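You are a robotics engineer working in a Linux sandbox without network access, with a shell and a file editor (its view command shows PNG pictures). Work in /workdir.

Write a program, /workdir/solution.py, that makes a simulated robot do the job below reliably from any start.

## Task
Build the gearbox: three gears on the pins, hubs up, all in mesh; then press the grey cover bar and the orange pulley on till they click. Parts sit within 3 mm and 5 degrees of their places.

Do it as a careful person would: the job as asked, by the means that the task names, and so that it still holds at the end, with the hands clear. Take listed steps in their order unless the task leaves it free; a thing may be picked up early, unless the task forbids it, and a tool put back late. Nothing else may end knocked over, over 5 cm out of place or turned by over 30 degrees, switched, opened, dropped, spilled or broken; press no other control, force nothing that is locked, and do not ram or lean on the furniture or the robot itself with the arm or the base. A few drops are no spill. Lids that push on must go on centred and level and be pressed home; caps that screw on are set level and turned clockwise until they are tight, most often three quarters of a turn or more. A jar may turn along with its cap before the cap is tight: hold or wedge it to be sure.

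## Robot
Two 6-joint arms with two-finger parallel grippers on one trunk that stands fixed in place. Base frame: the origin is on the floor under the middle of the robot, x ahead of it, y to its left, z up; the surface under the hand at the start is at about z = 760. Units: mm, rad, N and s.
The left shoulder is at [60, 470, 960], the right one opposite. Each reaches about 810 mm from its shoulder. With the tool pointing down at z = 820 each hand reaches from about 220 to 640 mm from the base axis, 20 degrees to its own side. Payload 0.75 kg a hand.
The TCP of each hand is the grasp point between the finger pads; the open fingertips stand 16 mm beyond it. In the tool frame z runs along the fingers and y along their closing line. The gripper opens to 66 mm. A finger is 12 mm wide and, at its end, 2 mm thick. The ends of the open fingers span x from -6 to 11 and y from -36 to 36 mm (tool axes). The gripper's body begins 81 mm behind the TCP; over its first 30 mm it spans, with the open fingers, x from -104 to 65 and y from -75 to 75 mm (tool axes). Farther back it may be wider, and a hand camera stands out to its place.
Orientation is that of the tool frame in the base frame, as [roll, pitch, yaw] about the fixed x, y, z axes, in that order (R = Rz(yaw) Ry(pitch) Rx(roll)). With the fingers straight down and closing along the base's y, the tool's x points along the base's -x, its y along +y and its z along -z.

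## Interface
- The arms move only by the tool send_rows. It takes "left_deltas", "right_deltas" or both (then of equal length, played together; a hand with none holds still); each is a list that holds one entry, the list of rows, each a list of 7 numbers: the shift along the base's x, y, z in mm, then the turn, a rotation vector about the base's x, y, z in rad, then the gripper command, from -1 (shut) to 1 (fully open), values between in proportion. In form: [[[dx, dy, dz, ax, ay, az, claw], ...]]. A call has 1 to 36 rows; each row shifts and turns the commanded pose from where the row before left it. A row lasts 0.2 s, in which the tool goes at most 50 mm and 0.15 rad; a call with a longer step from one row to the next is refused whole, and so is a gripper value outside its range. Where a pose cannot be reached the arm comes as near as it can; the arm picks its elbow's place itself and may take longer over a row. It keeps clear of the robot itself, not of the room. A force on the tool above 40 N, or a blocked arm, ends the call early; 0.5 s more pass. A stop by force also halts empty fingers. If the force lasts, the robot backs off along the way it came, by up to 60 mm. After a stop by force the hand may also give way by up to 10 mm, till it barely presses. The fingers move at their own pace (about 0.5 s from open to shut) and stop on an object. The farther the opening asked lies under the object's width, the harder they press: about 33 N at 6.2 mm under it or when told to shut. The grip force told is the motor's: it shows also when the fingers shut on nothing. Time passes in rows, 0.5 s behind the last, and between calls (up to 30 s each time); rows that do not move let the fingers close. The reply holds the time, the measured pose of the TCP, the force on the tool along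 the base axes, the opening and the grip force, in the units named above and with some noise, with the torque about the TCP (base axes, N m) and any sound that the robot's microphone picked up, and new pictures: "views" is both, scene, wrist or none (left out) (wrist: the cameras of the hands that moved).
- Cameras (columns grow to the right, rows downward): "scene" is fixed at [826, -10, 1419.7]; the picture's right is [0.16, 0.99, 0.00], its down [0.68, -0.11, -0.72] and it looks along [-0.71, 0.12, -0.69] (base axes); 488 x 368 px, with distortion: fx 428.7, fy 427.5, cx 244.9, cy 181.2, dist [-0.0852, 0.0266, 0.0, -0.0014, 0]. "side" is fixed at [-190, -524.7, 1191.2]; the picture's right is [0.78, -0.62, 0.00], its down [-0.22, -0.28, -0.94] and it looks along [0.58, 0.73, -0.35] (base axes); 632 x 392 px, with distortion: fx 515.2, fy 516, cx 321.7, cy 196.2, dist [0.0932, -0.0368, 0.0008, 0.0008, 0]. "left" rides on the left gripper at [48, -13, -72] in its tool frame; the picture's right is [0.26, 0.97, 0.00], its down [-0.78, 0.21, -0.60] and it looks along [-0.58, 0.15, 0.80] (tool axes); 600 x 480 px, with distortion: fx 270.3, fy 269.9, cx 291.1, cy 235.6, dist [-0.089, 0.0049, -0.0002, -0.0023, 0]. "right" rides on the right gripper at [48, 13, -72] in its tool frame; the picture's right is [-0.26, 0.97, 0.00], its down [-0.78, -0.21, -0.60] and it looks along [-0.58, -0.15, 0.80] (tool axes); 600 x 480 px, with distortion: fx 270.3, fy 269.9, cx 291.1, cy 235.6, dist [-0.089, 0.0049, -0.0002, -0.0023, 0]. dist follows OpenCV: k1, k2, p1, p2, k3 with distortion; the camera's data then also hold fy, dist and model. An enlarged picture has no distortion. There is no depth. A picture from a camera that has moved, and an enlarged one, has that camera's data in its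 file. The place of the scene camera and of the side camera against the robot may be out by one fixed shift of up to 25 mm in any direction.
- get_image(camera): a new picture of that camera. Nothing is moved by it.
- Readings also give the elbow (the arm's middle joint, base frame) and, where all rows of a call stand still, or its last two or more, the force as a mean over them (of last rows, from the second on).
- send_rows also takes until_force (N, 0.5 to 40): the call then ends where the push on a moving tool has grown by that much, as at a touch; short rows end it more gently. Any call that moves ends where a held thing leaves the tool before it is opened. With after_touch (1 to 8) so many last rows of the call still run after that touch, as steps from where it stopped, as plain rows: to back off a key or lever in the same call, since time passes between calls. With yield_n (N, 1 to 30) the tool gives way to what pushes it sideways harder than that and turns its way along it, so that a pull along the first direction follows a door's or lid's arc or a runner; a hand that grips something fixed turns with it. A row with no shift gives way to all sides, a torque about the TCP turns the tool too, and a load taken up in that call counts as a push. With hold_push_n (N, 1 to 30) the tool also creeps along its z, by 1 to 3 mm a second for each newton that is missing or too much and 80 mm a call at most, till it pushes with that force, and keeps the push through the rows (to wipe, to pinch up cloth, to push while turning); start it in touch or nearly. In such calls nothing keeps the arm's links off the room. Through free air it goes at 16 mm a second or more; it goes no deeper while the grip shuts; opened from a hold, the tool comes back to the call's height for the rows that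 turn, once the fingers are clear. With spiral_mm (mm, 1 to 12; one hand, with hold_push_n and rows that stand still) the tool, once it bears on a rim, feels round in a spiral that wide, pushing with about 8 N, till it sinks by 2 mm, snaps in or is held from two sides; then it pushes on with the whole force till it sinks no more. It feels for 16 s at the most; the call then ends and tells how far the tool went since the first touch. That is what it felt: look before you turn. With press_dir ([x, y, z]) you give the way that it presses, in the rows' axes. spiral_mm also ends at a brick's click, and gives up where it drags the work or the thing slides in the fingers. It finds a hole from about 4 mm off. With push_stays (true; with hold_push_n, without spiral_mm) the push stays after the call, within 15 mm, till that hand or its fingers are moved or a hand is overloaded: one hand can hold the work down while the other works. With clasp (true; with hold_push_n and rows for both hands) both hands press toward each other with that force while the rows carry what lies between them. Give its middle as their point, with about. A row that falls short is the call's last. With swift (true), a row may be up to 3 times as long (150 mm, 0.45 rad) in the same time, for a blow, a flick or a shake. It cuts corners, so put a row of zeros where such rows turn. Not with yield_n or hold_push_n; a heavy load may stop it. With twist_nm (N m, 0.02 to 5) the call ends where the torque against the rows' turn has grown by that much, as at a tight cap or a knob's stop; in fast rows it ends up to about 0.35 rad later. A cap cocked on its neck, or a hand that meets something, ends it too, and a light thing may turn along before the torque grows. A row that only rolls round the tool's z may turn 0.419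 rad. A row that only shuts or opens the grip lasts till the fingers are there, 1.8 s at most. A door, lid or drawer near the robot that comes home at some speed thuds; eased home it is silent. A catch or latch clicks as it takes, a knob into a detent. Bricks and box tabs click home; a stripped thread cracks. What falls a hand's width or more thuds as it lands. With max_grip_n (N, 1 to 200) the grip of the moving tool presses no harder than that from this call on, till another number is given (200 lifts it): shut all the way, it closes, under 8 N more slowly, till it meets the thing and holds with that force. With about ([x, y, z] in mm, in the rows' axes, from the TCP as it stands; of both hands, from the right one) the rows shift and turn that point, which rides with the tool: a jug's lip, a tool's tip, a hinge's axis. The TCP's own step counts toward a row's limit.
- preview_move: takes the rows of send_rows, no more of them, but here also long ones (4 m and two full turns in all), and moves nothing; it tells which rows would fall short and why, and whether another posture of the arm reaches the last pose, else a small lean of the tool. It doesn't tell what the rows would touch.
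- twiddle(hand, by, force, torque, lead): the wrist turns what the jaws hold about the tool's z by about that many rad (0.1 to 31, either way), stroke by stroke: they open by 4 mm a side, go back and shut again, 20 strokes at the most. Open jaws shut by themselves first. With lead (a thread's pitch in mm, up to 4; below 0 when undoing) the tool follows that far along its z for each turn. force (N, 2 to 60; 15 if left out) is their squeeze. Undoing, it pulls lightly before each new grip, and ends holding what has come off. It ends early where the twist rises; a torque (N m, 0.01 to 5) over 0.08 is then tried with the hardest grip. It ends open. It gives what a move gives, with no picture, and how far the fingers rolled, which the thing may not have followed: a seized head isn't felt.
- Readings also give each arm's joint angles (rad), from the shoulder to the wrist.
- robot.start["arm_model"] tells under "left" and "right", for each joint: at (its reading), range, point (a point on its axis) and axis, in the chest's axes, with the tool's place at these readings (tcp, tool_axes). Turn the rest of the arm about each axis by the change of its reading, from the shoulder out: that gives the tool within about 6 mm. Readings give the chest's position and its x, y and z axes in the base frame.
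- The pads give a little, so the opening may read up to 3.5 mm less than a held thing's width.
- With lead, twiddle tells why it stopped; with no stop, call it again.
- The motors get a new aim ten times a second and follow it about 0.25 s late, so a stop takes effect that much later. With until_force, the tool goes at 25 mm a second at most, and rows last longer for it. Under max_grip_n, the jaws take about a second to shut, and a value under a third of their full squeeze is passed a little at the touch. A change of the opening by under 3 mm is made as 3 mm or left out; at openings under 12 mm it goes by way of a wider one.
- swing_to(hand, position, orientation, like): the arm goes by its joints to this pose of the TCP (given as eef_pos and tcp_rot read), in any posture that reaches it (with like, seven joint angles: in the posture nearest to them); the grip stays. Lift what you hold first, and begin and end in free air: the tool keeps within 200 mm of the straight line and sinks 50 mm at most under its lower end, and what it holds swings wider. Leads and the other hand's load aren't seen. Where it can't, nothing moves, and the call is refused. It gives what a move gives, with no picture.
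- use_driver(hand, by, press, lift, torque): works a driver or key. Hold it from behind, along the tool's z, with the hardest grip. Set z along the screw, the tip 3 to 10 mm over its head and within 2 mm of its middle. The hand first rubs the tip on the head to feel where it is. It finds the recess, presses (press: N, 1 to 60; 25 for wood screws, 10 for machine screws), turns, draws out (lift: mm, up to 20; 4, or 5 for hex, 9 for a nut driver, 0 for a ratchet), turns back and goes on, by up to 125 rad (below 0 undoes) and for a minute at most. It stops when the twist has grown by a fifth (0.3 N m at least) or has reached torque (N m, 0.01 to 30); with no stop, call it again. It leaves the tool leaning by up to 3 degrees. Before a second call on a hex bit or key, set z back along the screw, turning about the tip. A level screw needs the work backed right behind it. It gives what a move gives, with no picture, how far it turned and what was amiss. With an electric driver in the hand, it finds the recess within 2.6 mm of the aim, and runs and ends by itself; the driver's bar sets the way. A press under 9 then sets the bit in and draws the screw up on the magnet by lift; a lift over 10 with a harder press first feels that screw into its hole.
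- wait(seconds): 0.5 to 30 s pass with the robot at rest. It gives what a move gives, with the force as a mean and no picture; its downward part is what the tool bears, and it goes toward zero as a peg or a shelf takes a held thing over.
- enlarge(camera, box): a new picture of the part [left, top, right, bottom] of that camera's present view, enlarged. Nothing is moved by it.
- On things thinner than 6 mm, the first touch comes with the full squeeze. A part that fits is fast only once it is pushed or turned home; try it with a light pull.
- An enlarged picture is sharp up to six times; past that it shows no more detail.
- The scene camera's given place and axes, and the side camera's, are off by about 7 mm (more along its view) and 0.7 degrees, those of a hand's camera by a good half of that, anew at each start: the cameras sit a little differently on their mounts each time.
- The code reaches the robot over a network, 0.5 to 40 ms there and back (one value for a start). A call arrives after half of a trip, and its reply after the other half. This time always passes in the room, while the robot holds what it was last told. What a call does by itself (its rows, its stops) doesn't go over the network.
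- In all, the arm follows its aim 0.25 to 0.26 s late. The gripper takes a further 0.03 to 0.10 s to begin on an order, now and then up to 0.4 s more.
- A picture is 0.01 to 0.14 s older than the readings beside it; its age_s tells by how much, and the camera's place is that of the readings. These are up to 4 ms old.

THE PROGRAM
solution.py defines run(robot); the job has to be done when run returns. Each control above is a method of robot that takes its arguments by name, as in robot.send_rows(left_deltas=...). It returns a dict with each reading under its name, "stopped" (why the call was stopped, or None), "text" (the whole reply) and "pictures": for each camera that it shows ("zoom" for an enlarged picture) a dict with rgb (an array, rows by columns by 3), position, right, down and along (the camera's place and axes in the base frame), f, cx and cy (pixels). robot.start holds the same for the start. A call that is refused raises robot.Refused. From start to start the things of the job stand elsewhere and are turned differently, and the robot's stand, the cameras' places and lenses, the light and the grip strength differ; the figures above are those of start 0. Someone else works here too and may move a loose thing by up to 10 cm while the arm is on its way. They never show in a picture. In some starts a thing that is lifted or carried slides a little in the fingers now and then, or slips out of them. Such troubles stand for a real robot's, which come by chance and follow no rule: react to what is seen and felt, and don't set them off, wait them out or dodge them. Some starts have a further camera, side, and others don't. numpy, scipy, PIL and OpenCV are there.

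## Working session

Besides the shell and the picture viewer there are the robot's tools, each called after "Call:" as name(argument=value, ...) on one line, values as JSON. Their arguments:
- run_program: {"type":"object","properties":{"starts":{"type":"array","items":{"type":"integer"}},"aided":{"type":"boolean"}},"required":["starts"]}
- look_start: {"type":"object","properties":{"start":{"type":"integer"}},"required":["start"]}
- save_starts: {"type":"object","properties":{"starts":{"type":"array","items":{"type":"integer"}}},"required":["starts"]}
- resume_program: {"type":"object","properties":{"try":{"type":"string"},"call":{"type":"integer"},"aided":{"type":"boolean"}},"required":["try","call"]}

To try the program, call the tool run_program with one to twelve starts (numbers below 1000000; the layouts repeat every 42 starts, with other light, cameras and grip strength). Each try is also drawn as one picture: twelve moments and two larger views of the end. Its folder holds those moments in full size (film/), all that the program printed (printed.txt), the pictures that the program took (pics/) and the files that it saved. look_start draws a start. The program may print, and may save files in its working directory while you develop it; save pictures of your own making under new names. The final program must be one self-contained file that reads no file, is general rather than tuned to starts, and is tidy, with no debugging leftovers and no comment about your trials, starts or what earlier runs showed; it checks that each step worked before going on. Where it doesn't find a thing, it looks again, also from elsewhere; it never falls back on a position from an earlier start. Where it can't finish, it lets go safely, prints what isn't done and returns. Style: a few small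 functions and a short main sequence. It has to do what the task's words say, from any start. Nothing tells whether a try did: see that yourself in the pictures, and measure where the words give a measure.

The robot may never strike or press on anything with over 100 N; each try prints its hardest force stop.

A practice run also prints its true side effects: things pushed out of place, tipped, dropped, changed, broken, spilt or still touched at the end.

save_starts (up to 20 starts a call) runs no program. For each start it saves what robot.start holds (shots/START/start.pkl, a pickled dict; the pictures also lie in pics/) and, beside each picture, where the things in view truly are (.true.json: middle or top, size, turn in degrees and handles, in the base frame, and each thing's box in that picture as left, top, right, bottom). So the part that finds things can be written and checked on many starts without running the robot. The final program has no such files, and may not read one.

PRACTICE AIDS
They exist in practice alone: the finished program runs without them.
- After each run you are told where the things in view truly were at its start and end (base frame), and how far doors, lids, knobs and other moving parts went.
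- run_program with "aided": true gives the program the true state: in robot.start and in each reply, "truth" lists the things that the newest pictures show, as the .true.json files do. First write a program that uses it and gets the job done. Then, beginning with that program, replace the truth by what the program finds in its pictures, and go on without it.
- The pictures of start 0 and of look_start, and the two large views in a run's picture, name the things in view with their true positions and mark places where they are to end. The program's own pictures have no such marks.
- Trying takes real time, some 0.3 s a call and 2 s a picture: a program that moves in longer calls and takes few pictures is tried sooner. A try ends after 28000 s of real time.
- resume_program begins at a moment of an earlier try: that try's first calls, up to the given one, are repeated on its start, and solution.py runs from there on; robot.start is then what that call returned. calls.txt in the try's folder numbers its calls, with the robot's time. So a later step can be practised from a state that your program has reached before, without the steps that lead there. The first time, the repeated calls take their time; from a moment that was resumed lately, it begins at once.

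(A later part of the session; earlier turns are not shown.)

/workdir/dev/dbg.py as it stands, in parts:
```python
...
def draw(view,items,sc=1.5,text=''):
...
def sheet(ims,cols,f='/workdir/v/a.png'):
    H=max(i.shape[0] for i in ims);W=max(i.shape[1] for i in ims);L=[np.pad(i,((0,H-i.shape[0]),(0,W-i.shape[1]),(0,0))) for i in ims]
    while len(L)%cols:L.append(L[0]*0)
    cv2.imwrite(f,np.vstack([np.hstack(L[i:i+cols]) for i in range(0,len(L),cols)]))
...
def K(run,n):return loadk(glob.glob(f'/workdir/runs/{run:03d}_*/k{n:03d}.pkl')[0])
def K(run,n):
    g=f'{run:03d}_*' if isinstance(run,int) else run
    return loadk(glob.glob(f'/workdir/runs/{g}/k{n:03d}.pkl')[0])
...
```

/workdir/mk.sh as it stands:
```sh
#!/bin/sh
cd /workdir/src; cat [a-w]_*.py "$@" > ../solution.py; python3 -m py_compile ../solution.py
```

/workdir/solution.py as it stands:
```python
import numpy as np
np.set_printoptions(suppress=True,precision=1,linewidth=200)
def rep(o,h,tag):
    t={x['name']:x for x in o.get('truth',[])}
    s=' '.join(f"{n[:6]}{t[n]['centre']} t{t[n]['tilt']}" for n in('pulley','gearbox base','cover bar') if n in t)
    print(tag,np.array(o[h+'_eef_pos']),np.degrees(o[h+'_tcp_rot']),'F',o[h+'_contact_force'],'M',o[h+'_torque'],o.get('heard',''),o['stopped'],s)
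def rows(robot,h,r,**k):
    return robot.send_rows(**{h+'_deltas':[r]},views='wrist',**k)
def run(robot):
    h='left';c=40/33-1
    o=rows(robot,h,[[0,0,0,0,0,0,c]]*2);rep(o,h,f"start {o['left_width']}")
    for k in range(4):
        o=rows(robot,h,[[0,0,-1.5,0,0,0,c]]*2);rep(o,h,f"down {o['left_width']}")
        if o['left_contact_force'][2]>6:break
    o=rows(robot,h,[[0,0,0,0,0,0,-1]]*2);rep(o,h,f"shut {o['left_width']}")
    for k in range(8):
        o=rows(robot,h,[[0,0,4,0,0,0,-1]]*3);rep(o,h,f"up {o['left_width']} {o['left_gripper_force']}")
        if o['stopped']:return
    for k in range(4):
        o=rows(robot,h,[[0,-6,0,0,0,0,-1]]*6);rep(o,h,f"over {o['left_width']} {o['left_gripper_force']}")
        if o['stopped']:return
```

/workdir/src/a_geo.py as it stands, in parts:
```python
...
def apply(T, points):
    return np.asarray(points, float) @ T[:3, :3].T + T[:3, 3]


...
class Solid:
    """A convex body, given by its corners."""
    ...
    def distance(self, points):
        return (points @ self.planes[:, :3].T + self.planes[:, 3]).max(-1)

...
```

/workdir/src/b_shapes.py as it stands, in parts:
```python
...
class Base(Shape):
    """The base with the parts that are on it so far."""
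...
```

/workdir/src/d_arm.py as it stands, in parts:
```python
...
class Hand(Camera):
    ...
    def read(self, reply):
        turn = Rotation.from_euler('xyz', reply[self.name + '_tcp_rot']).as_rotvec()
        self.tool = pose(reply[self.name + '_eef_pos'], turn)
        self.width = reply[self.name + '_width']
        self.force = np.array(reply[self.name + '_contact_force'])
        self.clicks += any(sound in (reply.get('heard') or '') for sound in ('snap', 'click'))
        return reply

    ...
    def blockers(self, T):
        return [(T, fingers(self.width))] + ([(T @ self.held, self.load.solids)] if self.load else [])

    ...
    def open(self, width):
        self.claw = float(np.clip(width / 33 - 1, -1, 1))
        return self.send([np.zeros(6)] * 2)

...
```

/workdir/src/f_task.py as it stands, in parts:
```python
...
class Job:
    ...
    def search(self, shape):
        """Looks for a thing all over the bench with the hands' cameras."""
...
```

```bash
cd /workdir; ./mk.sh x_dbg.py; sed -n 1,75p runs/029_start12/log.txt | cut -c1-170
```

```text
c9 #-1 fingers 210 0.86 [ 4.2  3.9 12.7] q 
c12 #-1 fingers 370 0.92 [ 4.5 -1.9 24.3] q 
c32 #7 survey [483.27 -19.22 760.  ] [ -0.    -0.   -98.95] [ 379. -276.  764.] [359. 164. 753.] [531. 179. 758.] [382. -62. 760.] [ 468. -207.  762.] q 0.82 0.73 0.83 0.
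c32 #7 plan white gear right 0.5 -1.0 q 
c40 #10 settle 28.0 [-16.   -0.1 -31. ] [1.  1.9 2.7] q 0.15 0.89 0.94
c42 #11 settle 6 [-2.4 -2.6 -4.9] [-0.5 -0.4  2.5] q 0.92
c44 #12 settle 0 [ 1.  -0.7 -0.4] [-1.1 -0.8  2.8] q 0.92
c52 #16 watch rel [-3.  -1.5 50.8] [0.3 1.8] yaw 175.5 F [-6.9 -7.7  0.5] true [-2.2 -1.5 50. ] 2 q 0.68 0.78 0.65 0.74
c55 #18 watch rel [-1.   2.  42.5] [0.4 2.1] yaw 175.9 F [-0.4  0.3  2.4] true [ 0.   1.9 42. ] 2 q 0.64 0.69
c55 #18 settle 8 [-0.5  1.8 -2.6] [-0.4  0.3  2.4] q 
c58 #20 watch rel [ 1.3  2.2 41.6] [ 0.6 -0.1] yaw 175.8 F [1.1 1.2 3.4] true [ 1.5  1.9 41. ] 0 q 0.64 0.70
c58 #20 settle 0 [-1.9  2.2 -0.8] [1.1 1.2 3.4] q 
c61 #22 watch rel [ 0.4  0.8 39.8] [0.  0.7] yaw 176.1 F [1.1 2.1 2.4] true [ 1.4  0.5 39. ] 1 q 0.64 0.66
c61 #22 settle 0 [-0.3  0.8  0.4] [1.1 2.1 2.4] q 
c64 #24 watch rel [ 2.4  0.4 31.8] [ 1.6 -0.6] yaw 176.2 F [-0.4  1.7  5.2] true [ 2.8  0.4 31. ] 1 q 0.65 0.68
c67 #26 watch rel [ 6.5  0.3 31.2] [-2.8  1.8] yaw 178.0 F [-0.5 -0.2 11.2] true [ 7.7 -0.5 30. ] 4 q 0.65 0.72
c68 #26 said the right tool went since the first touch: [2.4, 3.5, -1.0] q 
c70 #28 watch rel [ 9.7  0.8 30.2] [-6.3  4.6] yaw 179.2 F [8.3 7.5 8.5] true [12.   0.8 30. ] 8 q 0.62 0.73
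c71 #28 said the right tool went since the first touch: [1.0, 0.6, -0.5] q 
c73 #30 watch rel [10.3  0.5 29.8] [-8.3  5.7] yaw -179.8 F [-5.3 -7.6  9.5] true [12.7  0.1 29. ] 10 q 0.57 0.76
c77 #32 watch rel [ 9.1  1.1 29.9] [-8.9  6.2] yaw -179.5 F [-2.5 -4.5  3.1] true [11.3  1.5 29. ] 11 q 0.59 0.71
c80 #34 watch rel [-0.9  6.  32.1] [-11.3   7.7] yaw -179.0 F [ 0.5  0.3 -2.7] true [ 1.6  6.1 31. ] 14 q 0.52 0.68
c83 #36 watch rel [-4.7 10.9 43.4] [-0.1  0.8] yaw -168.5 F [-0.3  1.   2.6] true [-3.9 10.6 43. ] 1 q 0.62 0.71
c83 #36 settle 8 [ 1.2 11.1 -5.3] [-0.3  1.   2.6] q 
c86 #38 watch rel [-0.1  0.3 40.5] [0.5 1. ] yaw -169.5 F [0.1 1.3 3. ] true [ 0.7 -0.2 40. ] 1 q 0.62 0.66
c86 #38 settle 0 [-0.3  0.2 -0.5] [0.1 1.3 3. ] q 
c89 #40 watch rel [-0.2  0.  27.6] [1.1 0.1] yaw -169.2 F [-0.1 -0.5  2.9] true [ 0.7 -0.2 27. ] 1 q 0.62 0.70
c92 #42 watch rel [-0.1  0.2 11.2] [1.2 0.2] yaw -169.3 F [-2.2 -0.6  2.4] true [ 0.7 -0.2 11. ] 1 q 0.72 0.78
c95 #44 watch rel [-0.1  0.3 11.3] [ 1.2 -0.2] yaw -168.3 F [-6.9 -6.1 11.8] true [-0.1 -0.9 11. ] 1 q 0.71 0.78
c96 #44 said the right tool went since the first touch: [-5.9, -7.2, -0.1] q 
c98 #46 watch rel [-0.1  0.2 11.4] [ 1. -2.] yaw -162.6 F [12.4  9.1  6.4] true [ 0.8 -0.1 11. ] 2 q 0.72 0.82
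c99 #46 said the right tool went since the first touch: [-6.9, -5.9, -0.3] q 
c101 #48 watch rel [-0.4  0.2 10.9] [-0.7 -0.1] yaw -164.6 F [-5.  -9.2 13.6] true [ 0.6  0.3 10. ] 1 q 0.70 0.82
c104 #50 watch rel [-0.5  0.1 10.7] [-1.   0.1] yaw -154.7 F [3.1 0.8 3.9] true [ 0.6  0.3 10. ] 1 q 0.70 0.82
c107 #52 watch rel [-0.4  0.4 32.7] [-1.4  0.7] yaw -147.0 F [ 2.6  3.6 -3.7] true [ 0.7 -0.2 32. ] 1 q 0.66 0.72
c110 #54 watch rel [-5.7  8.8 39.3] [-0.7  1.8] yaw -136.6 F [-2.  -0.5  2.7] true [-5.4  7.8 39. ] 2 q 0.68 0.67
c110 #54 settle 8 [ 4.5  8.8 -2.9] [-2.  -0.5  2.7] q 
c113 #56 watch rel [-1.1  0.6 40.6] [0.2 0.9] yaw -136.7 F [-2.3 -1.2  2.2] true [-0.7 -0.2 40. ] 1 q 0.64 0.74
c113 #56 settle 0 [ 0.4  0.6 -1.2] [-2.3 -1.2  2.2] q 
c116 #58 watch rel [ 0.3  0.4 30.6] [0.6 0.2] yaw -126.6 F [-3.8 -4.3  5.3] true [ 0.7 -0.2 30. ] 1 q 0.67 0.72
c119 #60 watch rel [-0.8  0.3 21.6] [-4.5  3.5] yaw -124.8 F [-4.3 -3.4  7.9] true [ 0.4  0.2 21. ] 6 q 0.64 0.71
c122 #62 watch rel [-1.1  0.3 20.4] [-4.5  3.5] yaw -124.8 F [-5.2 -3.3  9.6] true [ 0.4  0.2 20. ] 6 q 0.70 0.72
c125 #64 watch rel [-0.8  0.2 19.3] [-3.9  3. ] yaw -124.6 F [-5.6 -3.5  8.5] true [ 0.4  0.2 19. ] 5 q 0.65 0.74
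c128 #66 watch rel [-1.   0.3 18. ] [-3.3  2.7] yaw -124.6 F [-6.7 -4.5 10.8] true [ 0.4  0.2 17. ] 4 q 0.67 0.78
c131 #68 watch rel [-0.9  0.3 16.4] [-2.8  2.3] yaw -124.5 F [-4.7 -4.1  9.8] true [ 0.4  0.2 16. ] 4 q 0.68 0.74
c134 #70 watch rel [-0.8  0.3 10.6] [-1.8  1.5] yaw -124.3 F [-5.6 -5.  11.9] true [ 0.4  0.2 10. ] 2 q 0.71 0.81
c137 #72 watch rel [-0.8  0.3 10.7] [-1.7  1.4] yaw -124.3 F [-5.1 -3.4  9.7] true [ 0.4  0.2 10. ] 2 q 0.70 0.80
c138 #72 said the right tool went since the first touch: [-5.9, -10.0, -0.2] q 
c140 #74 watch rel [-0.2  0.  10.6] [-0.  -0.4] yaw -120.5 F [ 6.4 11.5  7.2] true [-0.6 -0.1 10. ] 0 q 0.70 0.79
c141 #74 said the right tool went since the first touch: [-3.7, -8.4, -0.2] q 
c143 #76 watch rel [-0.5  0.4 10.4] [-0.6  0.7] yaw -121.3 F [ 1.9  0.  11.2] true [-0.2 -0.4 10. ] 1 q 0.72 0.79
c146 #78 watch rel [-0.4  0.3 10.1] [-0.8  0.2] yaw -120.8 F [5.1 4.2 5.5] true [-0.2 -0.4 10. ] 1 q 0.71 0.80
c147 #78 trouble: the white gear does not find its pins q 
c154 #83 survey [439.71 -64.   760.  ] [ -0.    -0.   -97.87] [359. 164. 753.] [531. 179. 758.] [382. -62. 761.] [ 468. -207.  761.] q 0.70 0.85 0.87 0.97 0.95
c159 #86 watch rel [-13.2   5.3  43.7] [ 1.9 -0.1] yaw -154.5 F [-2.5 -2.9  2.2] true [-13.1   4.   43. ] 2 q 0.81 0.59 0.72
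c162 #88 watch rel [-9.   7.1 37.2] [0.9 2.6] yaw -154.5 F [-1.  -1.3  2.8] true [-8.8  6.7 37. ] 3 q 0.59 0.75
c162 #88 settle 8 [10.1  2.1 -5.1] [-1.  -1.3  2.8] q 
c165 #90 watch rel [-0.1  0.1 39. ] [-0.3 -0.1] yaw -155.0 F [-1.6 -1.6  2.3] true [-0.5 -0.6 39. ] 0 q 0.60 0.71
c165 #90 settle 0 [0.7 0.1 0.6] [-1.6 -1.6  2.3] q 
c168 #92 watch rel [-0.5  0.4 27.8] [0.3 0.2] yaw -154.9 F [-1.1 -2.3  3.1] true [-0.5 -0.6 27. ] 0 q 0.62 0.74
c171 #94 watch rel [ 0.1  0.3 13.9] [0.4 0.2] yaw -155.1 F [-2.6 -0.9  3.9] true [ 0.3  0.1 14. ] 1 q 0.66 0.83
c174 #96 watch rel [0.1 0.3 0.4] [0.5 0.1] yaw -154.9 F [-1.8 -1.1  4.4] true [0.3 0.1 0. ] 1 q 0.75 0.82
c180 #98 placed white gear [ 0.66 -0.59  1.15] [-0.13 -0.02 -3.67] q 0.77 0.91
c187 #103 survey [440.44 -64.2  760.  ] [ -0.    -0.   -97.89] [359. 164. 753.] [531. 179. 758.] [382. -62. 761.] [ 468. -207.  762.] q 0.74 0.85 0.87 0.97 0.94
c187 #103 plan red gear left 0.5 1.0 q 
c195 #106 settle 28.0 [-15.5   2.8 -28.2] [ 1.5 -1.2  2.5] q 0.09 0.93 0.96
c197 #107 settle 6 [ 0.9  3.1 -3.5] [-2.8  3.4  3.1] q 0.89
c199 #108 settle 0 [ 0.4  0.  -0.2] [-1.3  2.7  2.2] q 0.88
c207 #112 watch rel [-0.8  0.5 45.9] [-0.5  1.5] yaw 38.6 F [-2.1  4.7  1. ] true [-0.7  0.7 46. ] 1 q 0.87 0.78 0.87 0.75
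c210 #114 watch rel [ 2.3  1.4 36.9] [-0.6  1.2] yaw 39.0 F [ 2.1 -0.9  2.5] true [ 2.7  1.9 37. ] 1 q 0.87 0.78
c210 #114 settle 8 [-3.9  1.6 -2.3] [ 2.1 -0.9  2.5] q 
c213 #116 watch rel [-0.7 -0.5 32.6] [-0.5  0.1] yaw 38.8 F [ 1.2 -0.4  2.3] true [-1.3 -0.1 32. ] 1 q 0.88 0.80
c213 #116 settle 0 [ 0.8 -0.5  0. ] [ 1.2 -0.4  2.3] q 
c216 #118 watch rel [ 0.6  0.2 23.3] [-0.7 -0.9] yaw 39.2 F [-2.6  4.4  6.6] true [ 0.1  0.1 23. ] 1 q 0.89 0.78
c219 #120 watch rel [ 0.  -0.1  0.2] [0.6 0.8] yaw 40.2 F [-2.5  4.  12.4] true [0.1 0.1 0. ] 1 q 0.66 0.85
```

```bash
cd /workdir; awk '/plan blue/{f=1} f{print}' runs/029_start24/log.txt | head -100 | cut -c1-150 | grep -v settle
```

```text
c146 #66 plan blue gear left 0.5 0.5 q 
c166 #75 watch rel [-0.9 -1.4 35.7] [-1.2 -0.9] yaw -159.2 F [-5.1  6.6  0.5] true [-0.7 -1.4 35.5] 1 q 0.86 0.81 0.85 0.87
c169 #77 watch rel [ 1.   0.9 30.1] [-0.5 -0.9] yaw -158.7 F [ 0.8 -1.4  2.4] true [ 0.3  1.6 29.5] 1 q 0.88 0.86
c172 #79 watch rel [-0.3  0.2 25.1] [0.1 0. ] yaw -158.7 F [ 1.6 -1.   2. ] true [-0.9 -0.  24.5] 0 q 0.88 0.85
c175 #81 watch rel [ 3.9 -1.2 17.4] [1.7 0.2] yaw -158.1 F [ 2.5 -3.1  6.2] true [ 3.5 -0.9 17.5] 2 q 0.86 0.89
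c178 #83 watch rel [ 6.3 -1.3 17.5] [2.3 0.3] yaw -157.9 F [-1.4  1.9 10. ] true [ 5.7 -1.3 17.5] 3 q 0.88 0.92
c179 #83 said the left tool went since the first touch: [0.8, -0.1, -0.4] q 
c181 #85 watch rel [ 6.4 -0.7 17.2] [ 0.1 -0. ] yaw -156.9 F [ 1.7 -1.7 10.3] true [ 5.7 -1.3 16.5] 0 q 0.91 0.93
c182 #85 said the left tool went since the first touch: [1.5, 3.3, 0.0] q 
c184 #87 watch rel [ 4.   2.6 17.1] [-0.4  0.2] yaw -156.6 F [-7.8  9.2 10.8] true [ 3.7  2.7 16.5] 0 q 0.91 0.92
c188 #89 watch rel [ 4.2  2.8 17.2] [-0.6 -0.1] yaw -155.8 F [-0.1  0.5  5.3] true [ 3.7  2.7 16.5] 0 q 0.91 0.88
c191 #91 watch rel [-5.9  3.4 19. ] [-4.  -0.5] yaw -155.8 F [-0.6  1.7 -2.7] true [-5.7  3.6 18.5] 4 q 0.90 0.87
c194 #93 watch rel [-4.3  5.7 29.1] [-0.8 -0.1] yaw -154.8 F [ 0.9 -0.4  2.5] true [-3.8  6.  28.5] 1 q 0.88 0.89
c197 #95 watch rel [-0.4 -0.3 24.8] [0.2 0. ] yaw -155.2 F [ 1.8 -1.4  1.1] true [-0.9 -0.  24.5] 0 q 0.92 0.89
c200 #97 watch rel [ 2.9 -1.1 17.3] [ 1.  -0.1] yaw -154.8 F [-1.5  2.7  4.4] true [ 2.7 -0.3 17.5] 1 q 0.89 0.88
c203 #99 watch rel [ 8.7 -1.1 17.8] [2.9 0.2] yaw -154.7 F [-0.5  1.1 12.1] true [ 7.7 -0.3 17.5] 3 q 0.88 0.83
c204 #99 said the left tool went since the first touch: [0.4, 0.0, -0.1] q 
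c206 #101 watch rel [ 8.8 -0.7 17.6] [2.1 0.5] yaw -155.3 F [ 3.2 -4.  11.2] true [ 7.7 -0.3 17.5] 2 q 0.88 0.84
c207 #101 said the left tool went since the first touch: [0.3, -0.3, 0.0] q 
c209 #103 watch rel [ 9.2 -0.7 17.5] [1.7 0.4] yaw -155.2 F [ 1.8 -2.4  9.9] true [ 9.1 -0.1 17.5] 2 q 0.89 0.85
c213 #105 watch rel [ 7.7 -0.6 17.4] [1.2 0.3] yaw -155.1 F [ 2.1 -2.9  4.5] true [ 6.9  0.3 17.5] 1 q 0.86 0.88
c216 #107 watch rel [-2.1 -0.4 19.1] [-2.1 -0.2] yaw -155.0 F [-0.7  1.2 -2.9] true [-1.7  0.6 19.5] 2 q 0.87 0.93
c219 #109 watch rel [-5.1  3.8 29.8] [-1.2 -0.5] yaw -153.8 F [ 2.6 -2.4  2.1] true [-5.1  4.4 29.5] 1 q 0.85 0.86
c222 #111 watch rel [ 1.5  0.2 25.9] [0.6 0.1] yaw -154.5 F [ 0.9 -0.9  2.7] true [ 1.1  1.  25.5] 1 q 0.87 0.87
c225 #113 watch rel [ 2.9 -1.  17.3] [1.2 0. ] yaw -154.0 F [-0.6  1.6  4.5] true [ 2.7 -0.3 17.5] 1 q 0.83 0.91
c228 #115 watch rel [ 8.6 -1.3 17.7] [2.9 0.4] yaw -154.0 F [-2.5  3.9 11.9] true [ 7.7 -0.3 17.5] 3 q 0.88 0.86
c229 #115 said the left tool went since the first touch: [0.6, -0.6, 0.0] q 
c231 #117 watch rel [ 9.2 -1.2 17.7] [2.3 0.4] yaw -154.7 F [ 1.3 -2.  10.9] true [ 8.5 -0.9 17.5] 2 q 0.88 0.87
c232 #117 said the left tool went since the first touch: [-0.1, -0.4, 0.0] q 
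c234 #119 watch rel [ 9.5 -1.4 17.6] [1.9 0.4] yaw -154.2 F [ 1.  -0.9 10.4] true [ 9.3 -1.5 17.5] 2 q 0.87 0.88
c238 #121 watch rel [ 8.3 -1.4 17.5] [1.5 0.4] yaw -154.1 F [ 2.9 -2.8  5.9] true [ 8.5 -0.9 17.5] 2 q 0.87 0.89
c239 #121 trouble: the blue gear does not find its pins q 
c244 #124 survey [480.1  -95.53 760.  ] [  0.     0.   117.23] [372. -37. 767.] [ 479. -244.  766.] q 0.89 0.96 0.94
c249 #127 watch rel [-4.  -2.3 42. ] [-1.3 -0.7] yaw -153.6 F [-0.3  0.2  2.5] true [-3.5 -1.8 41.5] 1 q 0.78 0.91 0.90
c252 #129 watch rel [-4.8  0.9 27.3] [-1.2 -0.4] yaw -153.5 F [ 1.2 -1.5  1.9] true [-4.7  1.6 26.5] 1 q 0.85 0.89
c255 #131 watch rel [ 0.4 -0.8 27. ] [0.1 0.5] yaw -153.8 F [ 1.6 -2.3  2.3] true [ 0.5  0.2 26.5] 1 q 0.87 0.84
c258 #133 watch rel [ 3.3 -0.8 17.4] [1.2 0.2] yaw -153.5 F [ 0.6 -0.9  4.3] true [ 3.4 -1.5 17.5] 1 q 0.88 0.91
c261 #135 watch rel [ 8.3 -1.1 17.8] [3.  0.5] yaw -153.5 F [-1.4  2.  11.7] true [ 7.  -1.7 17.5] 3 q 0.89 0.81
c262 #135 said the left tool went since the first touch: [-0.5, 0.3, -0.1] q 
c264 #137 watch rel [ 7.7 -1.3 17.7] [2.8 0.4] yaw -154.2 F [ 0.   0.2 10.1] true [ 7.  -1.7 17.5] 3 q 0.89 0.86
c265 #137 said the left tool went since the first touch: [1.1, -0.1, 0.0] q 
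c267 #139 watch rel [ 8.2 -0.5 17.6] [2.1 0.2] yaw -153.9 F [ 0.6 -0.1  8.8] true [ 7.6 -0.9 17.5] 2 q 0.86 0.86
c271 #141 watch rel [ 7.2 -0.3 17.5] [1.7 0.2] yaw -153.3 F [ 0.5 -1.   5. ] true [ 6.8 -0.3 17.5] 2 q 0.88 0.87
c274 #143 watch rel [-3.2 -0.2 17.3] [-1.7 -0.3] yaw -153.1 F [ 1.3 -1.1 -3.5] true [-2.4 -0.8 17.5] 2 q 0.84 0.94
c277 #145 watch rel [-5.1  1.3 30.5] [-1.  -0.3] yaw -152.7 F [ 0.9 -1.   2.1] true [-4.8  1.  30.5] 1 q 0.88 0.86
c280 #147 watch rel [ 0.6  0.7 24.8] [0.1 0.1] yaw -153.0 F [ 1.3 -2.2  2.3] true [ 1.   0.4 24.5] 0 q 0.87 0.87
c283 #149 watch rel [ 3.8 -0.9 17.4] [0.9 0.1] yaw -153.0 F [0.1 0.3 4.1] true [ 3.4 -1.5 17.5] 1 q 0.85 0.91
c286 #151 watch rel [ 9.3 -1.  17.8] [2.7 0.2] yaw -152.8 F [-1.4  2.8 13.6] true [ 8.4 -1.5 17.5] 3 q 0.86 0.87
c287 #151 said the left tool went since the first touch: [0.3, -0.3, -0.1] q 
c289 #153 watch rel [ 9.6 -1.  17.7] [2.1 0.4] yaw -153.4 F [-0.9 -0.2 10.3] true [ 9.2 -2.1 17.5] 2 q 0.83 0.84
c290 #153 said the left tool went since the first touch: [0.7, 0.2, -0.1] q 
c292 #155 watch rel [ 9.9 -0.3 17.6] [1.9 0.3] yaw -153.3 F [-0.4 -0.9 10.3] true [ 9.  -0.7 17.5] 2 q 0.86 0.89
c296 #157 watch rel [ 8.6 -0.1 17.5] [1.5 0.3] yaw -153.3 F [ 1.6 -1.3  5.3] true [ 8.2 -0.1 17.5] 2 q 0.84 0.85
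c299 #159 watch rel [-1.1  0.1 17.3] [-2.  -0.2] yaw -153.1 F [ 1.6 -1.3 -4.7] true [-1.  -0.6 17.5] 2 q 0.86 0.89
c302 #161 watch rel [-4.7  3.3 31.1] [-1.2 -0.5] yaw -152.2 F [ 1.3 -0.4  3. ] true [-4.4  3.2 30.5] 1 q 0.88 0.83
c305 #163 watch rel [ 0.4 -0.5 24.2] [ 0.3 -0.1] yaw -152.5 F [ 0.8 -0.7  2.6] true [ 0.4 -0.4 23.5] 0 q 0.85 0.87
c308 #165 watch rel [ 3.9 -0.4 17.4] [1.  0.6] yaw -152.7 F [1.6 0.4 4.3] true [ 3.2 -0.1 17.5] 1 q 0.86 0.91
c311 #167 watch rel [ 8.8 -0.5 17.7] [2.7 0.8] yaw -152.6 F [ 0.1  0.7 12.5] true [ 7.6 -0.9 17.5] 3 q 0.85 0.86
c312 #167 said the left tool went since the first touch: [0.8, -0.2, -0.1] q 
c314 #169 watch rel [ 9.3 -0.1 17.6] [2.1 0.8] yaw -153.3 F [ 2.9 -3.7 11.4] true [ 8.2 -0.1 17.5] 2 q 0.85 0.87
c315 #169 said the left tool went since the first touch: [0.7, 0.5, 0.0] q 
c317 #171 watch rel [ 9.3  0.6 17.6] [2.  0.4] yaw -153.6 F [-1.   0.1 11. ] true [ 8.8  0.7 17.5] 2 q 0.85 0.86
c321 #173 watch rel [ 7.4  0.9 17.4] [1.3 0.3] yaw -153.3 F [-0.1 -1.   5.8] true [ 6.6  1.1 17.5] 1 q 0.87 0.91
c322 #173 trouble: the blue gear does not find its pins q 
c325 #173 down [484.09 189.34 759.69] [ 0.17  2.66 10.14] [-5.7  6.2  8.7] q 
c335 #177 survey [477.56 -90.11 760.  ] [  0.     0.   116.58] [472. 178. 756.] [371. -36. 766.] [ 479. -244.  766.] q 0.87 0.86 0.96 0.93
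c335 #177 plan blue gear left 0.5 0.5 q 
c355 #186 watch rel [ 1.7  3.  36.4] [-5.2  5.3] yaw -158.7 F [-1.9  1.7  2. ] true [ 3.   1.4 36.5] 7 q 0.86 0.82 0.88 0.93
c358 #188 watch rel [-0.2  3.9 30. ] [-4.7  5.5] yaw -158.6 F [ 0.8 -1.5  2.4] true [ 0.   2.4 29.5] 7 q 0.89 0.85
c361 #190 watch rel [-0.5  0.  24.2] [ 0.2 -0.7] yaw -159.4 F [ 0.6 -1.2  3. ] true [-1.2  0.8 23.5] 1 q 0.88 0.90
c364 #192 watch rel [ 3.4 -0.2 17.3] [1.4 0. ] yaw -159.0 F [-0.1  0.   4.9] true [ 3.2 -0.1 17.5] 2 q 0.85 0.85
c367 #194 watch rel [ 8.3 -0.2 17.4] [1.5 0. ] yaw -158.7 F [-0.5  1.4 12. ] true [ 8.2 -0.1 17.5] 1 q 0.87 0.89
c368 #194 said the left tool went since the first touch: [0.6, -0.2, -0.3] q 
c370 #196 watch rel [ 8.6  0.  17.1] [ 0.  -0.3] yaw -159.2 F [-0.8  0.4  9.9] true [ 8.8  0.7 16.5] 0 q 0.88 0.90
c371 #196 said the left tool went since the first touch: [1.5, -0.9, 0.0] q 
c373 #198 watch rel [10.1  0.8 17.3] [ 0.2 -0.2] yaw -158.8 F [ 4.9 -6.4 10.3] true [10.2  0.8 16.5] 0 q 0.87 0.86
c377 #200 watch rel [ 8.1  0.7 17.2] [-0.2 -0.3] yaw -158.5 F [ 0.2 -1.   5.2] true [ 8.   1.3 16.5] 0 q 0.87 0.88
c380 #202 watch rel [-2.7  0.1 19.1] [-3.5 -0.9] yaw -158.5 F [-1.5  1.9 -3.3] true [-1.2  0.8 19.5] 3 q 0.86 0.86
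c383 #204 watch rel [-5.7  1.4 29.4] [-1.2 -0.4] yaw -157.7 F [ 2.6 -2.   2.7] true [-5.6  1.7 27.5] 1 q 0.88 0.84
```

```bash
cd /workdir; python3 - <<'E'
exec(open('dev/dbg.py').read())
sheet([draw(K('029_start12',n)[0],[],1.2,str(n)) for n in (44,50,72,76,96,97)],3)
E
cat > dev/landings.py <<'E'
import glob,re,sys
for g in sys.argv[1:]:
  for r in sorted(glob.glob('/workdir/runs/'+g)):
    L=open(r+'/log.txt').read().split('\n');out=[];name=''
    for i,l in enumerate(L):
        if ' plan ' in l:name=l.split(' plan ')[1].replace(' gear','').replace('cover ','').split(' q')[0]
        if ' settle ' in l and 'watch' in L[i-1] and i+2<len(L) and 'watch' in L[i+1] and 'settle' not in L[i+2]:
            v=lambda s:[float(x) for x in re.search(r'rel \[(.*?)\]',s).group(1).split()]
            a,b=v(L[i-1]),v(L[i+1]);e={'w':32,'r':25,'b':18,'p':13}[name[0]] if not name.startswith('bar') else 11.5
            seq=[];j=i+1
            while j<len(L) and ('watch' in L[j] or 'said' in L[j]) and 'settle' not in L[j+1]:
                if 'watch' in L[j]:seq.append(round(v(L[j])[2]))
                j+=1
            print(r[-11:],f'{name:24s}',f'{a[0]:5.1f}{a[1]:5.1f}{a[2]-e:5.1f} ->{b[0]:5.1f}{b[1]:5.1f}{b[2]-e:5.1f}','MISS' if b[2]-e>-1.3 and max(abs(b[0]),abs(b[1]))>1 else '    ',seq)
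E
python3 dev/landings.py '028_*' '029_*' | grep -v "start24 blue"
```

```text
028_start10 white right 0.3 0.0        1.3 -0.8  7.9 ->  0.7 -0.0 -1.1      [31, 8, 1]
028_start10 red right 0.2 0.5          0.2 -1.3  8.5 ->  0.1  0.1 -5.4      [20, 4, 0]
028_start10 blue right 0.1 0.0         0.3  0.2  8.1 ->  0.3  0.2 -3.8      [14, 1]
028_start10 bar right 0.5 0.5          0.8 -0.5 16.5 -> -0.1  0.5 -4.1      [7, 2]
028_start10 pulley right 0.1 0.0       0.6 -0.9  7.7 ->  0.3 -0.6 -5.0      [8, 2]
/028_start5 white right 0.0 0.0       -0.3 -0.9  8.2 ->  0.1 -0.0 -5.1      [27, 12, 0]
/028_start5 red left 0.3 0.0           0.0 -0.1  8.2 ->  0.4 -0.2 -1.3      [24, 8, 1]
/028_start5 blue left 0.5 -1.0         0.6 -1.0  7.4 -> -0.3 -0.0 -4.4      [14, 1]
/028_start5 bar left 0.3 -0.7         -0.0 -0.7 16.8 ->  0.3 -0.2 -3.1      [8, 1]
/028_start5 pulley right 0.0 0.0       0.9 -1.2  8.5 -> -0.7 -1.1  0.6 MISS [14, 14, 2]
/028_start6 white right 0.4 0.5       -1.2  0.0  8.4 -> -0.7  0.1 -7.6      [24, 11, 1]
/028_start6 red right 0.4 0.0         -0.1  0.4  7.7 -> -0.1  0.1 -4.4      [21, 5, 0]
/028_start6 blue left 0.2 0.0         -0.3  1.0 10.5 -> -0.4 -0.1 -4.1      [14, 0]
/028_start6 bar left 0.0 -2.4          0.3  1.1 18.1 -> -0.3 -0.6 -4.7      [7, 2]
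/028_start6 pulley right 0.3 0.0       0.1 -0.6  6.8 -> -1.2 -0.4 -3.5      [10, 1]
/028_start7 white right 0.2 0.0        0.3  0.3  6.9 -> -0.5  0.2 -6.3      [26, 11, 1]
/028_start7 red left 0.4 0.0          -0.5  1.1  8.0 -> -0.1  0.2 -5.3      [20, 6, 1]
/028_start7 blue left 0.5 1.0          0.4  0.3  8.5 -> -0.2  0.3 -6.0      [12, 2]
/028_start7 bar right 0.0 -2.5        -0.4  0.6 16.3 ->  0.0  0.2 -5.0      [6, 1]
/028_start7 pulley right 0.0 0.0       0.4 -0.3  8.2 -> -0.7  0.4 -5.8      [7, 2]
/028_start8 white right 0.5 1.0        0.0 -0.5  8.3 ->  0.1  0.0 -4.9      [27, 13, 1]
/028_start8 red right 0.5 0.5          0.5 -0.2  8.1 ->  0.4 -0.1 -1.1      [24, 8, 1]
/028_start8 blue left 0.0 0.0         -0.0 -0.0  7.4 ->  0.1  0.3 -4.8      [13, 0]
/028_start8 bar left 0.0 -1.3         -0.5 -0.3 16.4 -> -0.0 -0.3 -4.3      [7, 2]
/028_start8 pulley right 0.5 0.5       0.3  0.3  7.5 ->  0.8  0.1 -3.5      [10, 2]
/028_start9 white right 0.5 -0.5       0.5 -0.6  9.6 ->  1.1 -1.7 -0.6 MISS [31, 32, 32, 32, 31, 32]
/028_start9 white right 0.5 -0.5       0.6 -1.0  8.3 -> -0.5 -0.0 -5.7      [26, 12, 0]
/028_start9 red left 0.5 0.5          -0.8 -0.2  9.2 -> -0.6 -0.2 -6.2      [19, 6, 1]
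/028_start9 blue right 0.3 0.0         0.6 -1.0  6.6 ->  0.5  0.1 -1.2      [17, 1]
/028_start9 bar right 0.5 0.5          0.4 -1.0 16.2 ->  2.3 -1.2 -0.5 MISS [11, 11, 1]
/028_start9 pulley right 0.4 0.0       0.1 -1.0  7.6 ->  0.0 -0.6 -4.6      [8, 2]
029_start12 white right 0.5 -1.0       0.4  0.8  7.8 ->  2.4  0.4 -0.2 MISS [32, 31, 30, 30, 30, 32]
029_start12 white right 0.5 -1.0      -0.1  0.3  8.5 -> -0.2  0.0 -4.4      [28, 11, 11, 11, 11, 11, 33]
029_start12 white right 0.5 -1.0      -1.1  0.6  8.6 ->  0.3  0.4 -1.4      [31, 22, 20, 19, 18, 16, 11, 11, 11, 10, 10]
029_start12 white right 0.5 -1.0      -0.1  0.1  7.0 -> -0.5  0.4 -4.2      [28, 14, 0]
029_start12 red left 0.5 1.0          -0.7 -0.5  7.6 ->  0.6  0.2 -1.7      [23, 0]
029_start12 blue right 0.5 0.0        -0.2  0.1  8.3 -> -0.4  0.3 -5.4      [13, 0]
029_start14 white right 0.3 0.0       -0.3 -0.6  7.9 -> -0.2  0.0 -5.2      [27, 12, 1]
029_start14 red left 0.4 0.5          -0.3 -0.9  8.0 -> -0.4 -0.0 -6.0      [19, 6, 0]
029_start14 blue left 0.4 0.0         -0.3 -0.3  9.1 -> -0.1 -0.4 -4.6      [13, 0]
029_start14 bar right 0.5 -2.3         0.9 -0.3 18.2 ->  0.4 -0.2 -2.5      [9, 1]
029_start14 pulley right 0.5 0.0       0.4 -1.0  6.6 -> -0.7 -0.9 -5.1      [8, 2]
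029_start17 white right 0.5 -0.5      -0.2  0.6  7.7 ->  0.1 -0.0 -5.0      [27, 11, 4, 4, 3]
029_start17 red left 0.5 0.5           0.2 -0.6 10.2 ->  2.7  0.3 -0.6 MISS [24, 24, 24, 24, 24, 27]
029_start17 red left 0.5 0.5           0.1 -0.6  9.6 ->  0.4 -0.1 -2.0      [23, 0]
029_start17 blue right 0.5 0.0        -0.4 -0.2  6.2 -> -0.3 -0.1 -5.9      [12, 0]
029_start17 bar right 0.0 0.8          0.3 -0.6 17.1 ->  0.1  0.3 -4.2      [7, 1]
029_start17 pulley right 0.0 0.5       0.2  0.5  6.1 -> -0.0 -0.3 -5.6      [7, 2]
029_start20 white right 0.0 0.0        1.0 -0.2  9.6 -> -0.1 -0.1 -5.7      [26, 12, 1]
029_start20 red right 0.5 0.0         -0.4 -1.0  7.6 -> -0.4  0.0 -6.8      [18, 4, 0]
029_start20 blue left 0.5 0.5          0.2  0.1  9.0 ->  0.4 -0.0 -1.2      [17, 3]
029_start20 bar right 0.5 0.4          1.1  0.2 16.1 ->  0.6  0.0 -5.0      [6, 2]
029_start20 pulley right 0.0 1.0      -0.8 -0.8  8.3 ->  0.9 -0.9  0.2      [13, 13, 2]
029_start22 white right 0.5 0.0        0.7 -0.3  7.5 ->  0.9  0.2 -1.2      [31, 2]
029_start22 red left 0.3 0.0          -1.2  0.4  7.3 ->  0.4 -0.0 -1.6      [23, 6, 1]
029_start22 blue left 0.4 0.0          0.8  0.2  8.5 -> -0.2 -0.1 -5.5      [12, 1]
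029_start22 bar left 0.4 -0.4          0.8  1.0 16.1 -> -0.3 -0.0 -4.6      [7, 2]
029_start22 pulley left 0.5 -1.0      -0.6  1.1  6.8 -> -0.8  0.1 -5.8      [7, 2]
029_start24 white right 0.2 0.5       -0.1 -0.5  6.8 ->  0.2  0.1 -1.4      [31, 1]
029_start24 red right 0.5 0.0          0.3 -0.9  7.9 -> -0.5 -0.1 -7.3      [18, 4, 0]
029_start24 bar right -0.1 0.7        -0.2  0.2 15.4 -> -0.6  0.8 -4.8      [7, 2]
029_start24 pulley right 0.3 0.0       0.2 -0.5  6.5 ->  0.3 -0.2 -6.7      [6, 2]
029_start27 white left 0.0 0.0         0.6  0.3  8.6 ->  0.2  0.1 -4.6      [27, 12, 0]
029_start27 red left 0.1 0.0           1.1 -0.6  8.9 -> -0.0  0.0 -4.3      [21, 6, 0]
029_start27 blue left 0.4 0.0          0.4 -0.3  8.5 -> -0.2 -0.1 -5.8      [12, 0]
029_start27 bar left 0.0 -0.3         -0.4 -1.1 16.5 -> -0.2 -0.7 -4.9      [7, 2]
029_start27 pulley left 0.0 0.0       -0.2 -0.1  8.2 ->  0.3  0.0 -4.9      [8, 2]
029_start28 white right 0.1 0.0       -0.2  1.2  7.6 -> -0.6  0.0 -4.7      [27, 13, 0]
029_start28 red right 0.1 0.0          0.0  1.0  7.2 ->  2.0  1.5 -0.6 MISS [24, 24, 1]
029_start28 blue right 0.1 0.0        -0.0  0.7  8.3 ->  1.4  1.0 -0.7 MISS [17, 17, 0]
029_start30 white left 0.3 0.5        -0.3 -0.2  8.3 ->  0.1 -0.1 -5.3      [27, 12, 0]
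029_start30 red left 0.3 0.5          -0.4 -0.1  6.9 -> -0.4  0.1 -6.0      [19, 5, 0]
029_start30 blue left 0.1 0.0         -0.2  0.4  7.0 -> -0.3 -0.0 -4.4      [14, 1]
029_start30 bar left 0.4 -0.4          0.5  1.1 17.5 -> -0.5 -0.4 -2.6      [9, 0]
029_start31 white right 0.5 0.5       -0.1 -0.3  9.0 ->  0.1 -0.1 -1.4      [31, 1]
029_start31 red left 0.4 0.5          -1.7  0.6  8.9 -> -0.1  0.1 -5.9      [19, 4, 1]
029_start31 blue left 0.3 0.0          0.3 -0.2  8.3 ->  0.1 -0.4 -4.8      [13, 0]
029_start31 bar left 0.5 -0.0         -0.3 -0.6 17.2 ->  0.5 -0.4 -1.9      [10, 9, 1]
029_start31 pulley left 0.4 0.0        0.8 -0.2  7.9 -> -0.1 -0.7 -4.8      [8, 2]
```

View /workdir/v/a.png

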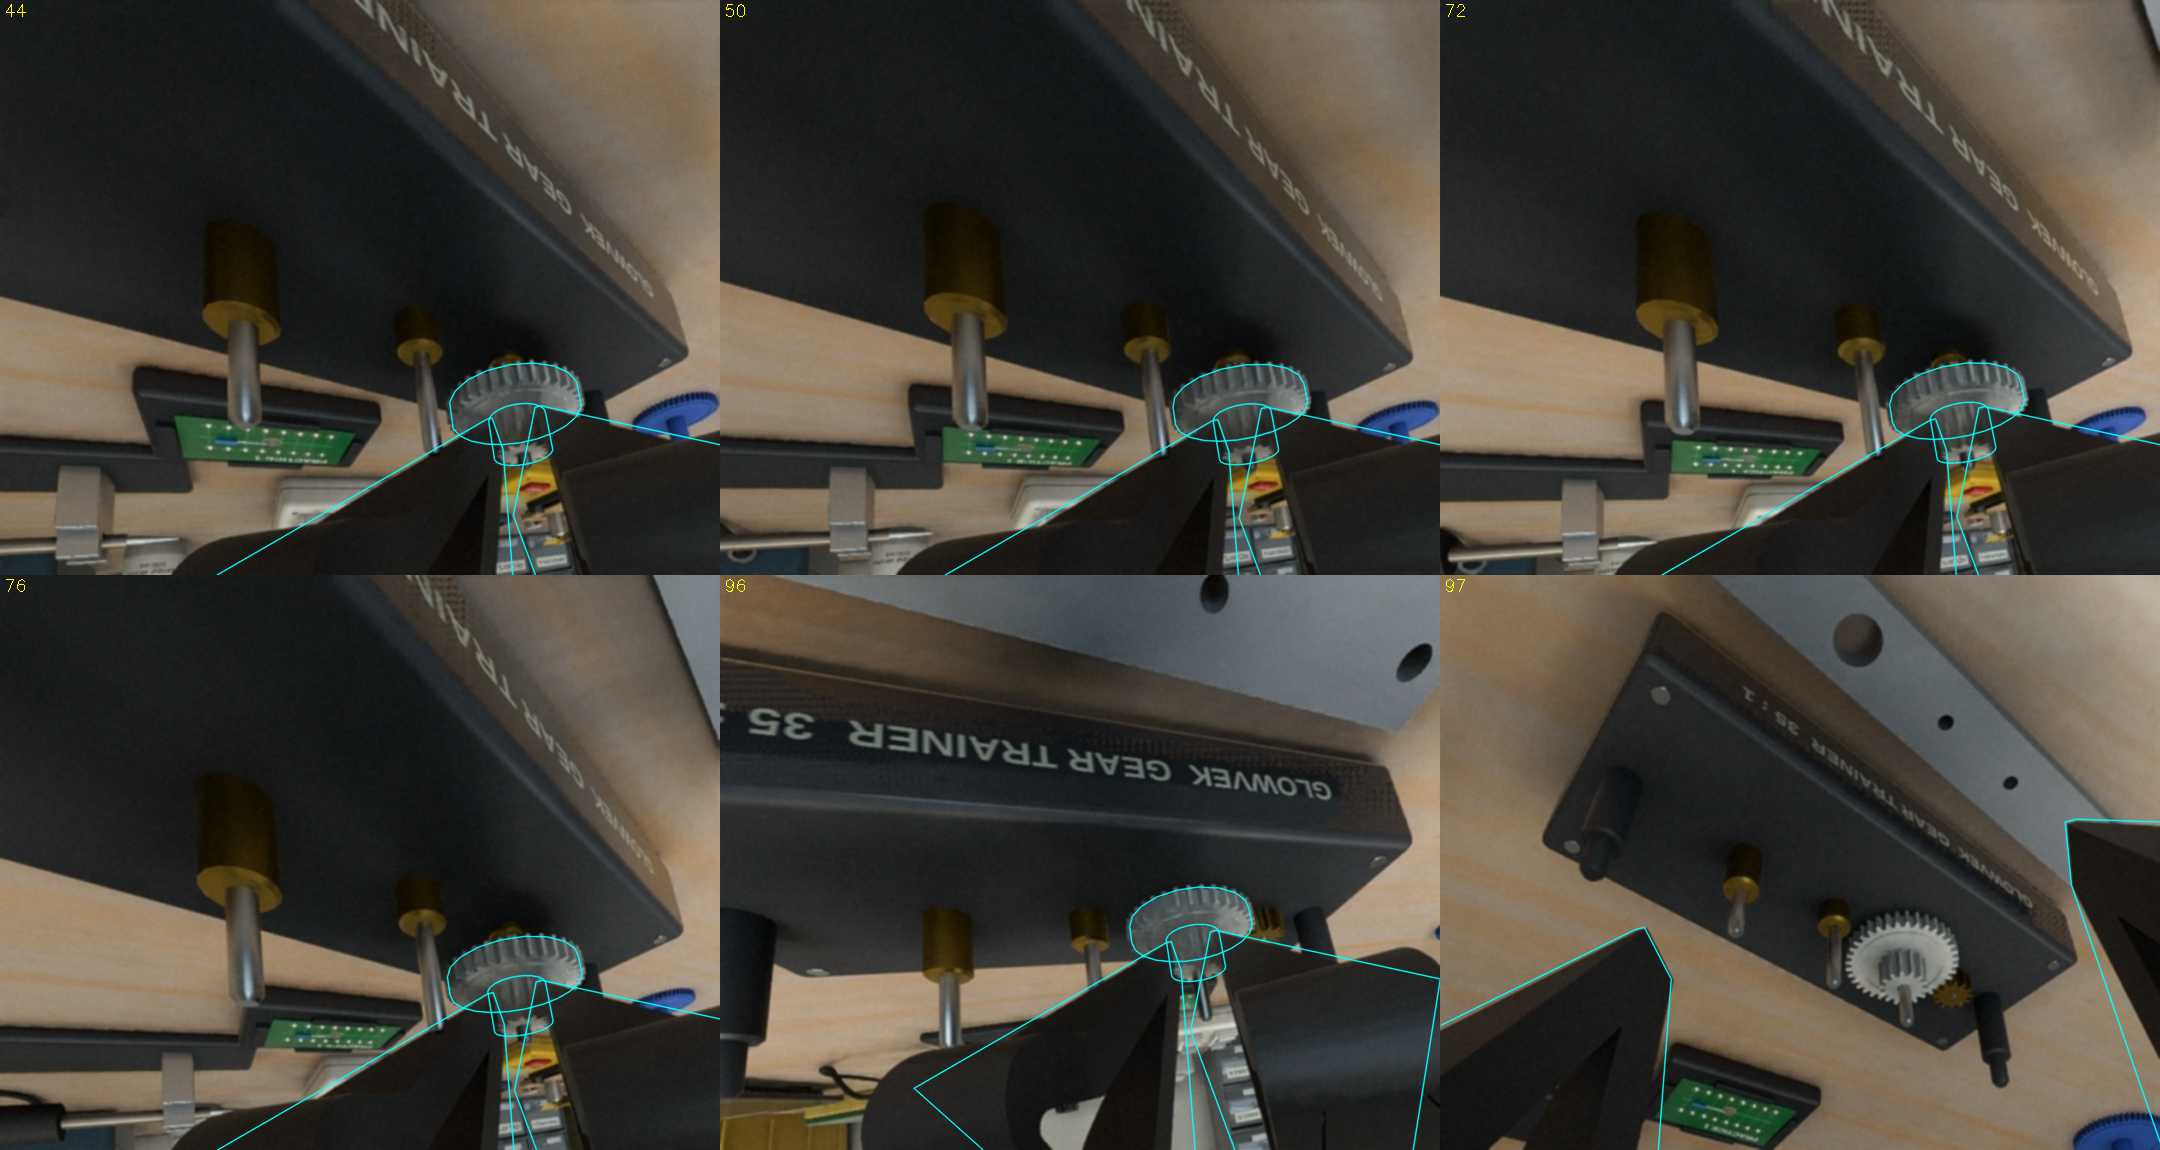

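```bash
cd /workdir; python3 - <<'E'
exec(open('dev/dbg.py').read())
import re
TIPS = np.array([(x, 0, 64) for x, _ in Base.pins] + [(x, 0, 68) for x in Base.posts])
for run,ns in (('029_start12',(42,44,48,70,72,76,96)),):
  for n in ns:
    v,sh,k=K(run,n);H,F=v.blockers[0];jaws=Solid(np.vstack([f.corners for f in F]))
    p=apply(inv(H)@k['T'],TIPS);print(n,sh.name,p[1].round(1),jaws.distance(p).round(1))
# all final watches
for r in sorted(glob.glob('runs/02[89]_*')):
    L=open(r+'/log.txt').read().split('\n');out=[]
    for i,l in enumerate(L):
        if ' placed ' in l and 'gear' in l and 'watch' in L[i-1]:
            n=int(L[i-1].split()[1][1:]);v,sh,k=K(r[5:],n);H,F=v.blockers[0];jaws=Solid(np.vstack([f.corners for f in F]))
            d=jaws.distance(apply(inv(H)@k['T'],TIPS));d[len(sh.parts)]=99
            out.append(f"{d.min():5.1f} gap {re.search(r'rel .(.*?)]',L[i-1]).group(1).split()[2]:4s}")
    print(r[5:],*out)
E
python3 -c "
import pickle;s=pickle.load(open('/workdir/shots/0/start.pkl','rb'));m=s['arm_model']['left'];print(m['range'],m['axis'],m['point'])"; cat dev/plan.py
```

```text
42 base [ 10.  -15.4 -25.4] [-0.4 -0.6 15.9 35.  31.6]
44 base [ 10.  -15.3 -25.7] [-0.4 -0.6 15.8 35.2 31.4]
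48 base [ 10.2 -14.3 -26.9] [-0.5 -0.7 15.5 35.9 30.8]
70 base [ 10.3 -14.9 -27. ] [-1.1 -0.6 15.4 34.7 30.6]
72 base [ 10.3 -14.9 -27. ] [-1.1 -0.6 15.4 34.7 30.6]
76 base [ 10.4 -13.7 -28. ] [-1.  -0.7 15.4 35.6 30.7]
96 base [ -4.  -25.6 -27. ] [ 1.7  5.4 27.8 24.7 52.3]
028_start10   1.3 gap 0.6    7.6 gap 0.4   13.3 gap 0.7 
028_start5  13.6 gap 0.4   10.7 gap 0.7   10.0 gap 1.3 
028_start6   1.0 gap 1.2    8.9 gap 0.3   18.5 gap 0.4 
028_start7   7.5 gap 1.3    5.1 gap 0.6   10.2 gap 1.7 
028_start8   4.0 gap 0.6   11.5 gap 1.3   12.6 gap 0.4 
028_start9   3.6 gap 0.6   16.9 gap 0.9 
029_start12   5.4 gap 0.4    1.1 gap 0.2    8.8 gap 0.3 
029_start14  15.2 gap 0.7    9.1 gap 0.3   15.3 gap 0.4 
029_start17  -0.3 gap 2.8    0.6 gap 0.2    7.4 gap 0.4 
029_start20   8.8 gap 0.8   13.4 gap 0.3   10.9 gap 3.2 
029_start22  -0.3 gap 1.9    8.5 gap 0.8   10.5 gap 0.6 
029_start24   9.8 gap 0.6   12.0 gap 0.5   11.5 gap 0.3 
029_start27   9.7 gap 0.4    8.3 gap 0.3   11.4 gap 0.5 
029_start28   7.3 gap 0.4    6.8 gap 0.6   13.1 gap 0.4 
029_start30   2.2 gap 0.5    7.4 gap 0.3   14.5 gap 0.7 
029_start31   4.5 gap 0.8    7.1 gap 0.8   11.7 gap 0.5 
[[-3.05433, 3.05433], [-1.81514, 1.22173], [0.0, 0.0], [0.03491, 3.10669], [-3.05433, 3.05433], [-1.8326, 2.19911], [-3.05433, 3.05433]] [[0.0, 0.0, -1.0], [0.6328, 0.7743, 0.0], [0.0, 0.0, 0.0], [0.6328, 0.7743, 0.0], [-0.7739, 0.6324, -0.0343], [0.6327, 0.7744, 0.0018], [0.0143, -0.0139, 0.9998]] [[60.0, 470.0, -48.0], [60.0, 470.0, 0.0], [60.0, 470.0, 0.0], [114.6, 425.4, 297.6], [269.3, 298.9, 304.5], [346.7, 235.7, 307.9], [345.2, 237.1, 203.2]]
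exec(open('/workdir/dev/dbg.py').read())
exec(open('/workdir/src/d_arm.py').read());exec(open('/workdir/src/e_plan.py').read())
class H(Hand):
    def __init__(s,n):s.name=n;s.shoulder=np.array([60,470 if n=='L' else -470,960.])
hands=[H('L'),H('R')]
def span(g,p,T):return norm(apply(grasp_pose(p,T,g.lean,g.facing),(0,0,-216))-g.hand.shoulder)
if __name__=='__main__':
 for s in range(40):
    T=truth(s);out=[];t=time.time();show=False
    for i,p in enumerate(PARTS):
        bodies=[STAND,(T[BASE],Base(PARTS[:i]).solids)]+[(T[o],o.solids) for o in PARTS[i+1:]]
        end=T[BASE]@raised(p.seat,40)
        e,a,b=best_carry(hands,p,T[p],end,bodies,True)
        out.append(f'{e:4.1f} {a.hand.name}{a.lean:4.1f} {span(a,p,T[p]):.0f} {span(b,p,end):.0f}' if e<np.inf else '-'*18)
        show|=e==np.inf or max(span(a,p,T[p]),span(b,p,end))>560
    if show:print(f'{s:2d}',T[BASE][:2,3],round(np.degrees(yaw_of(T[BASE]))),' | '.join(out))
```

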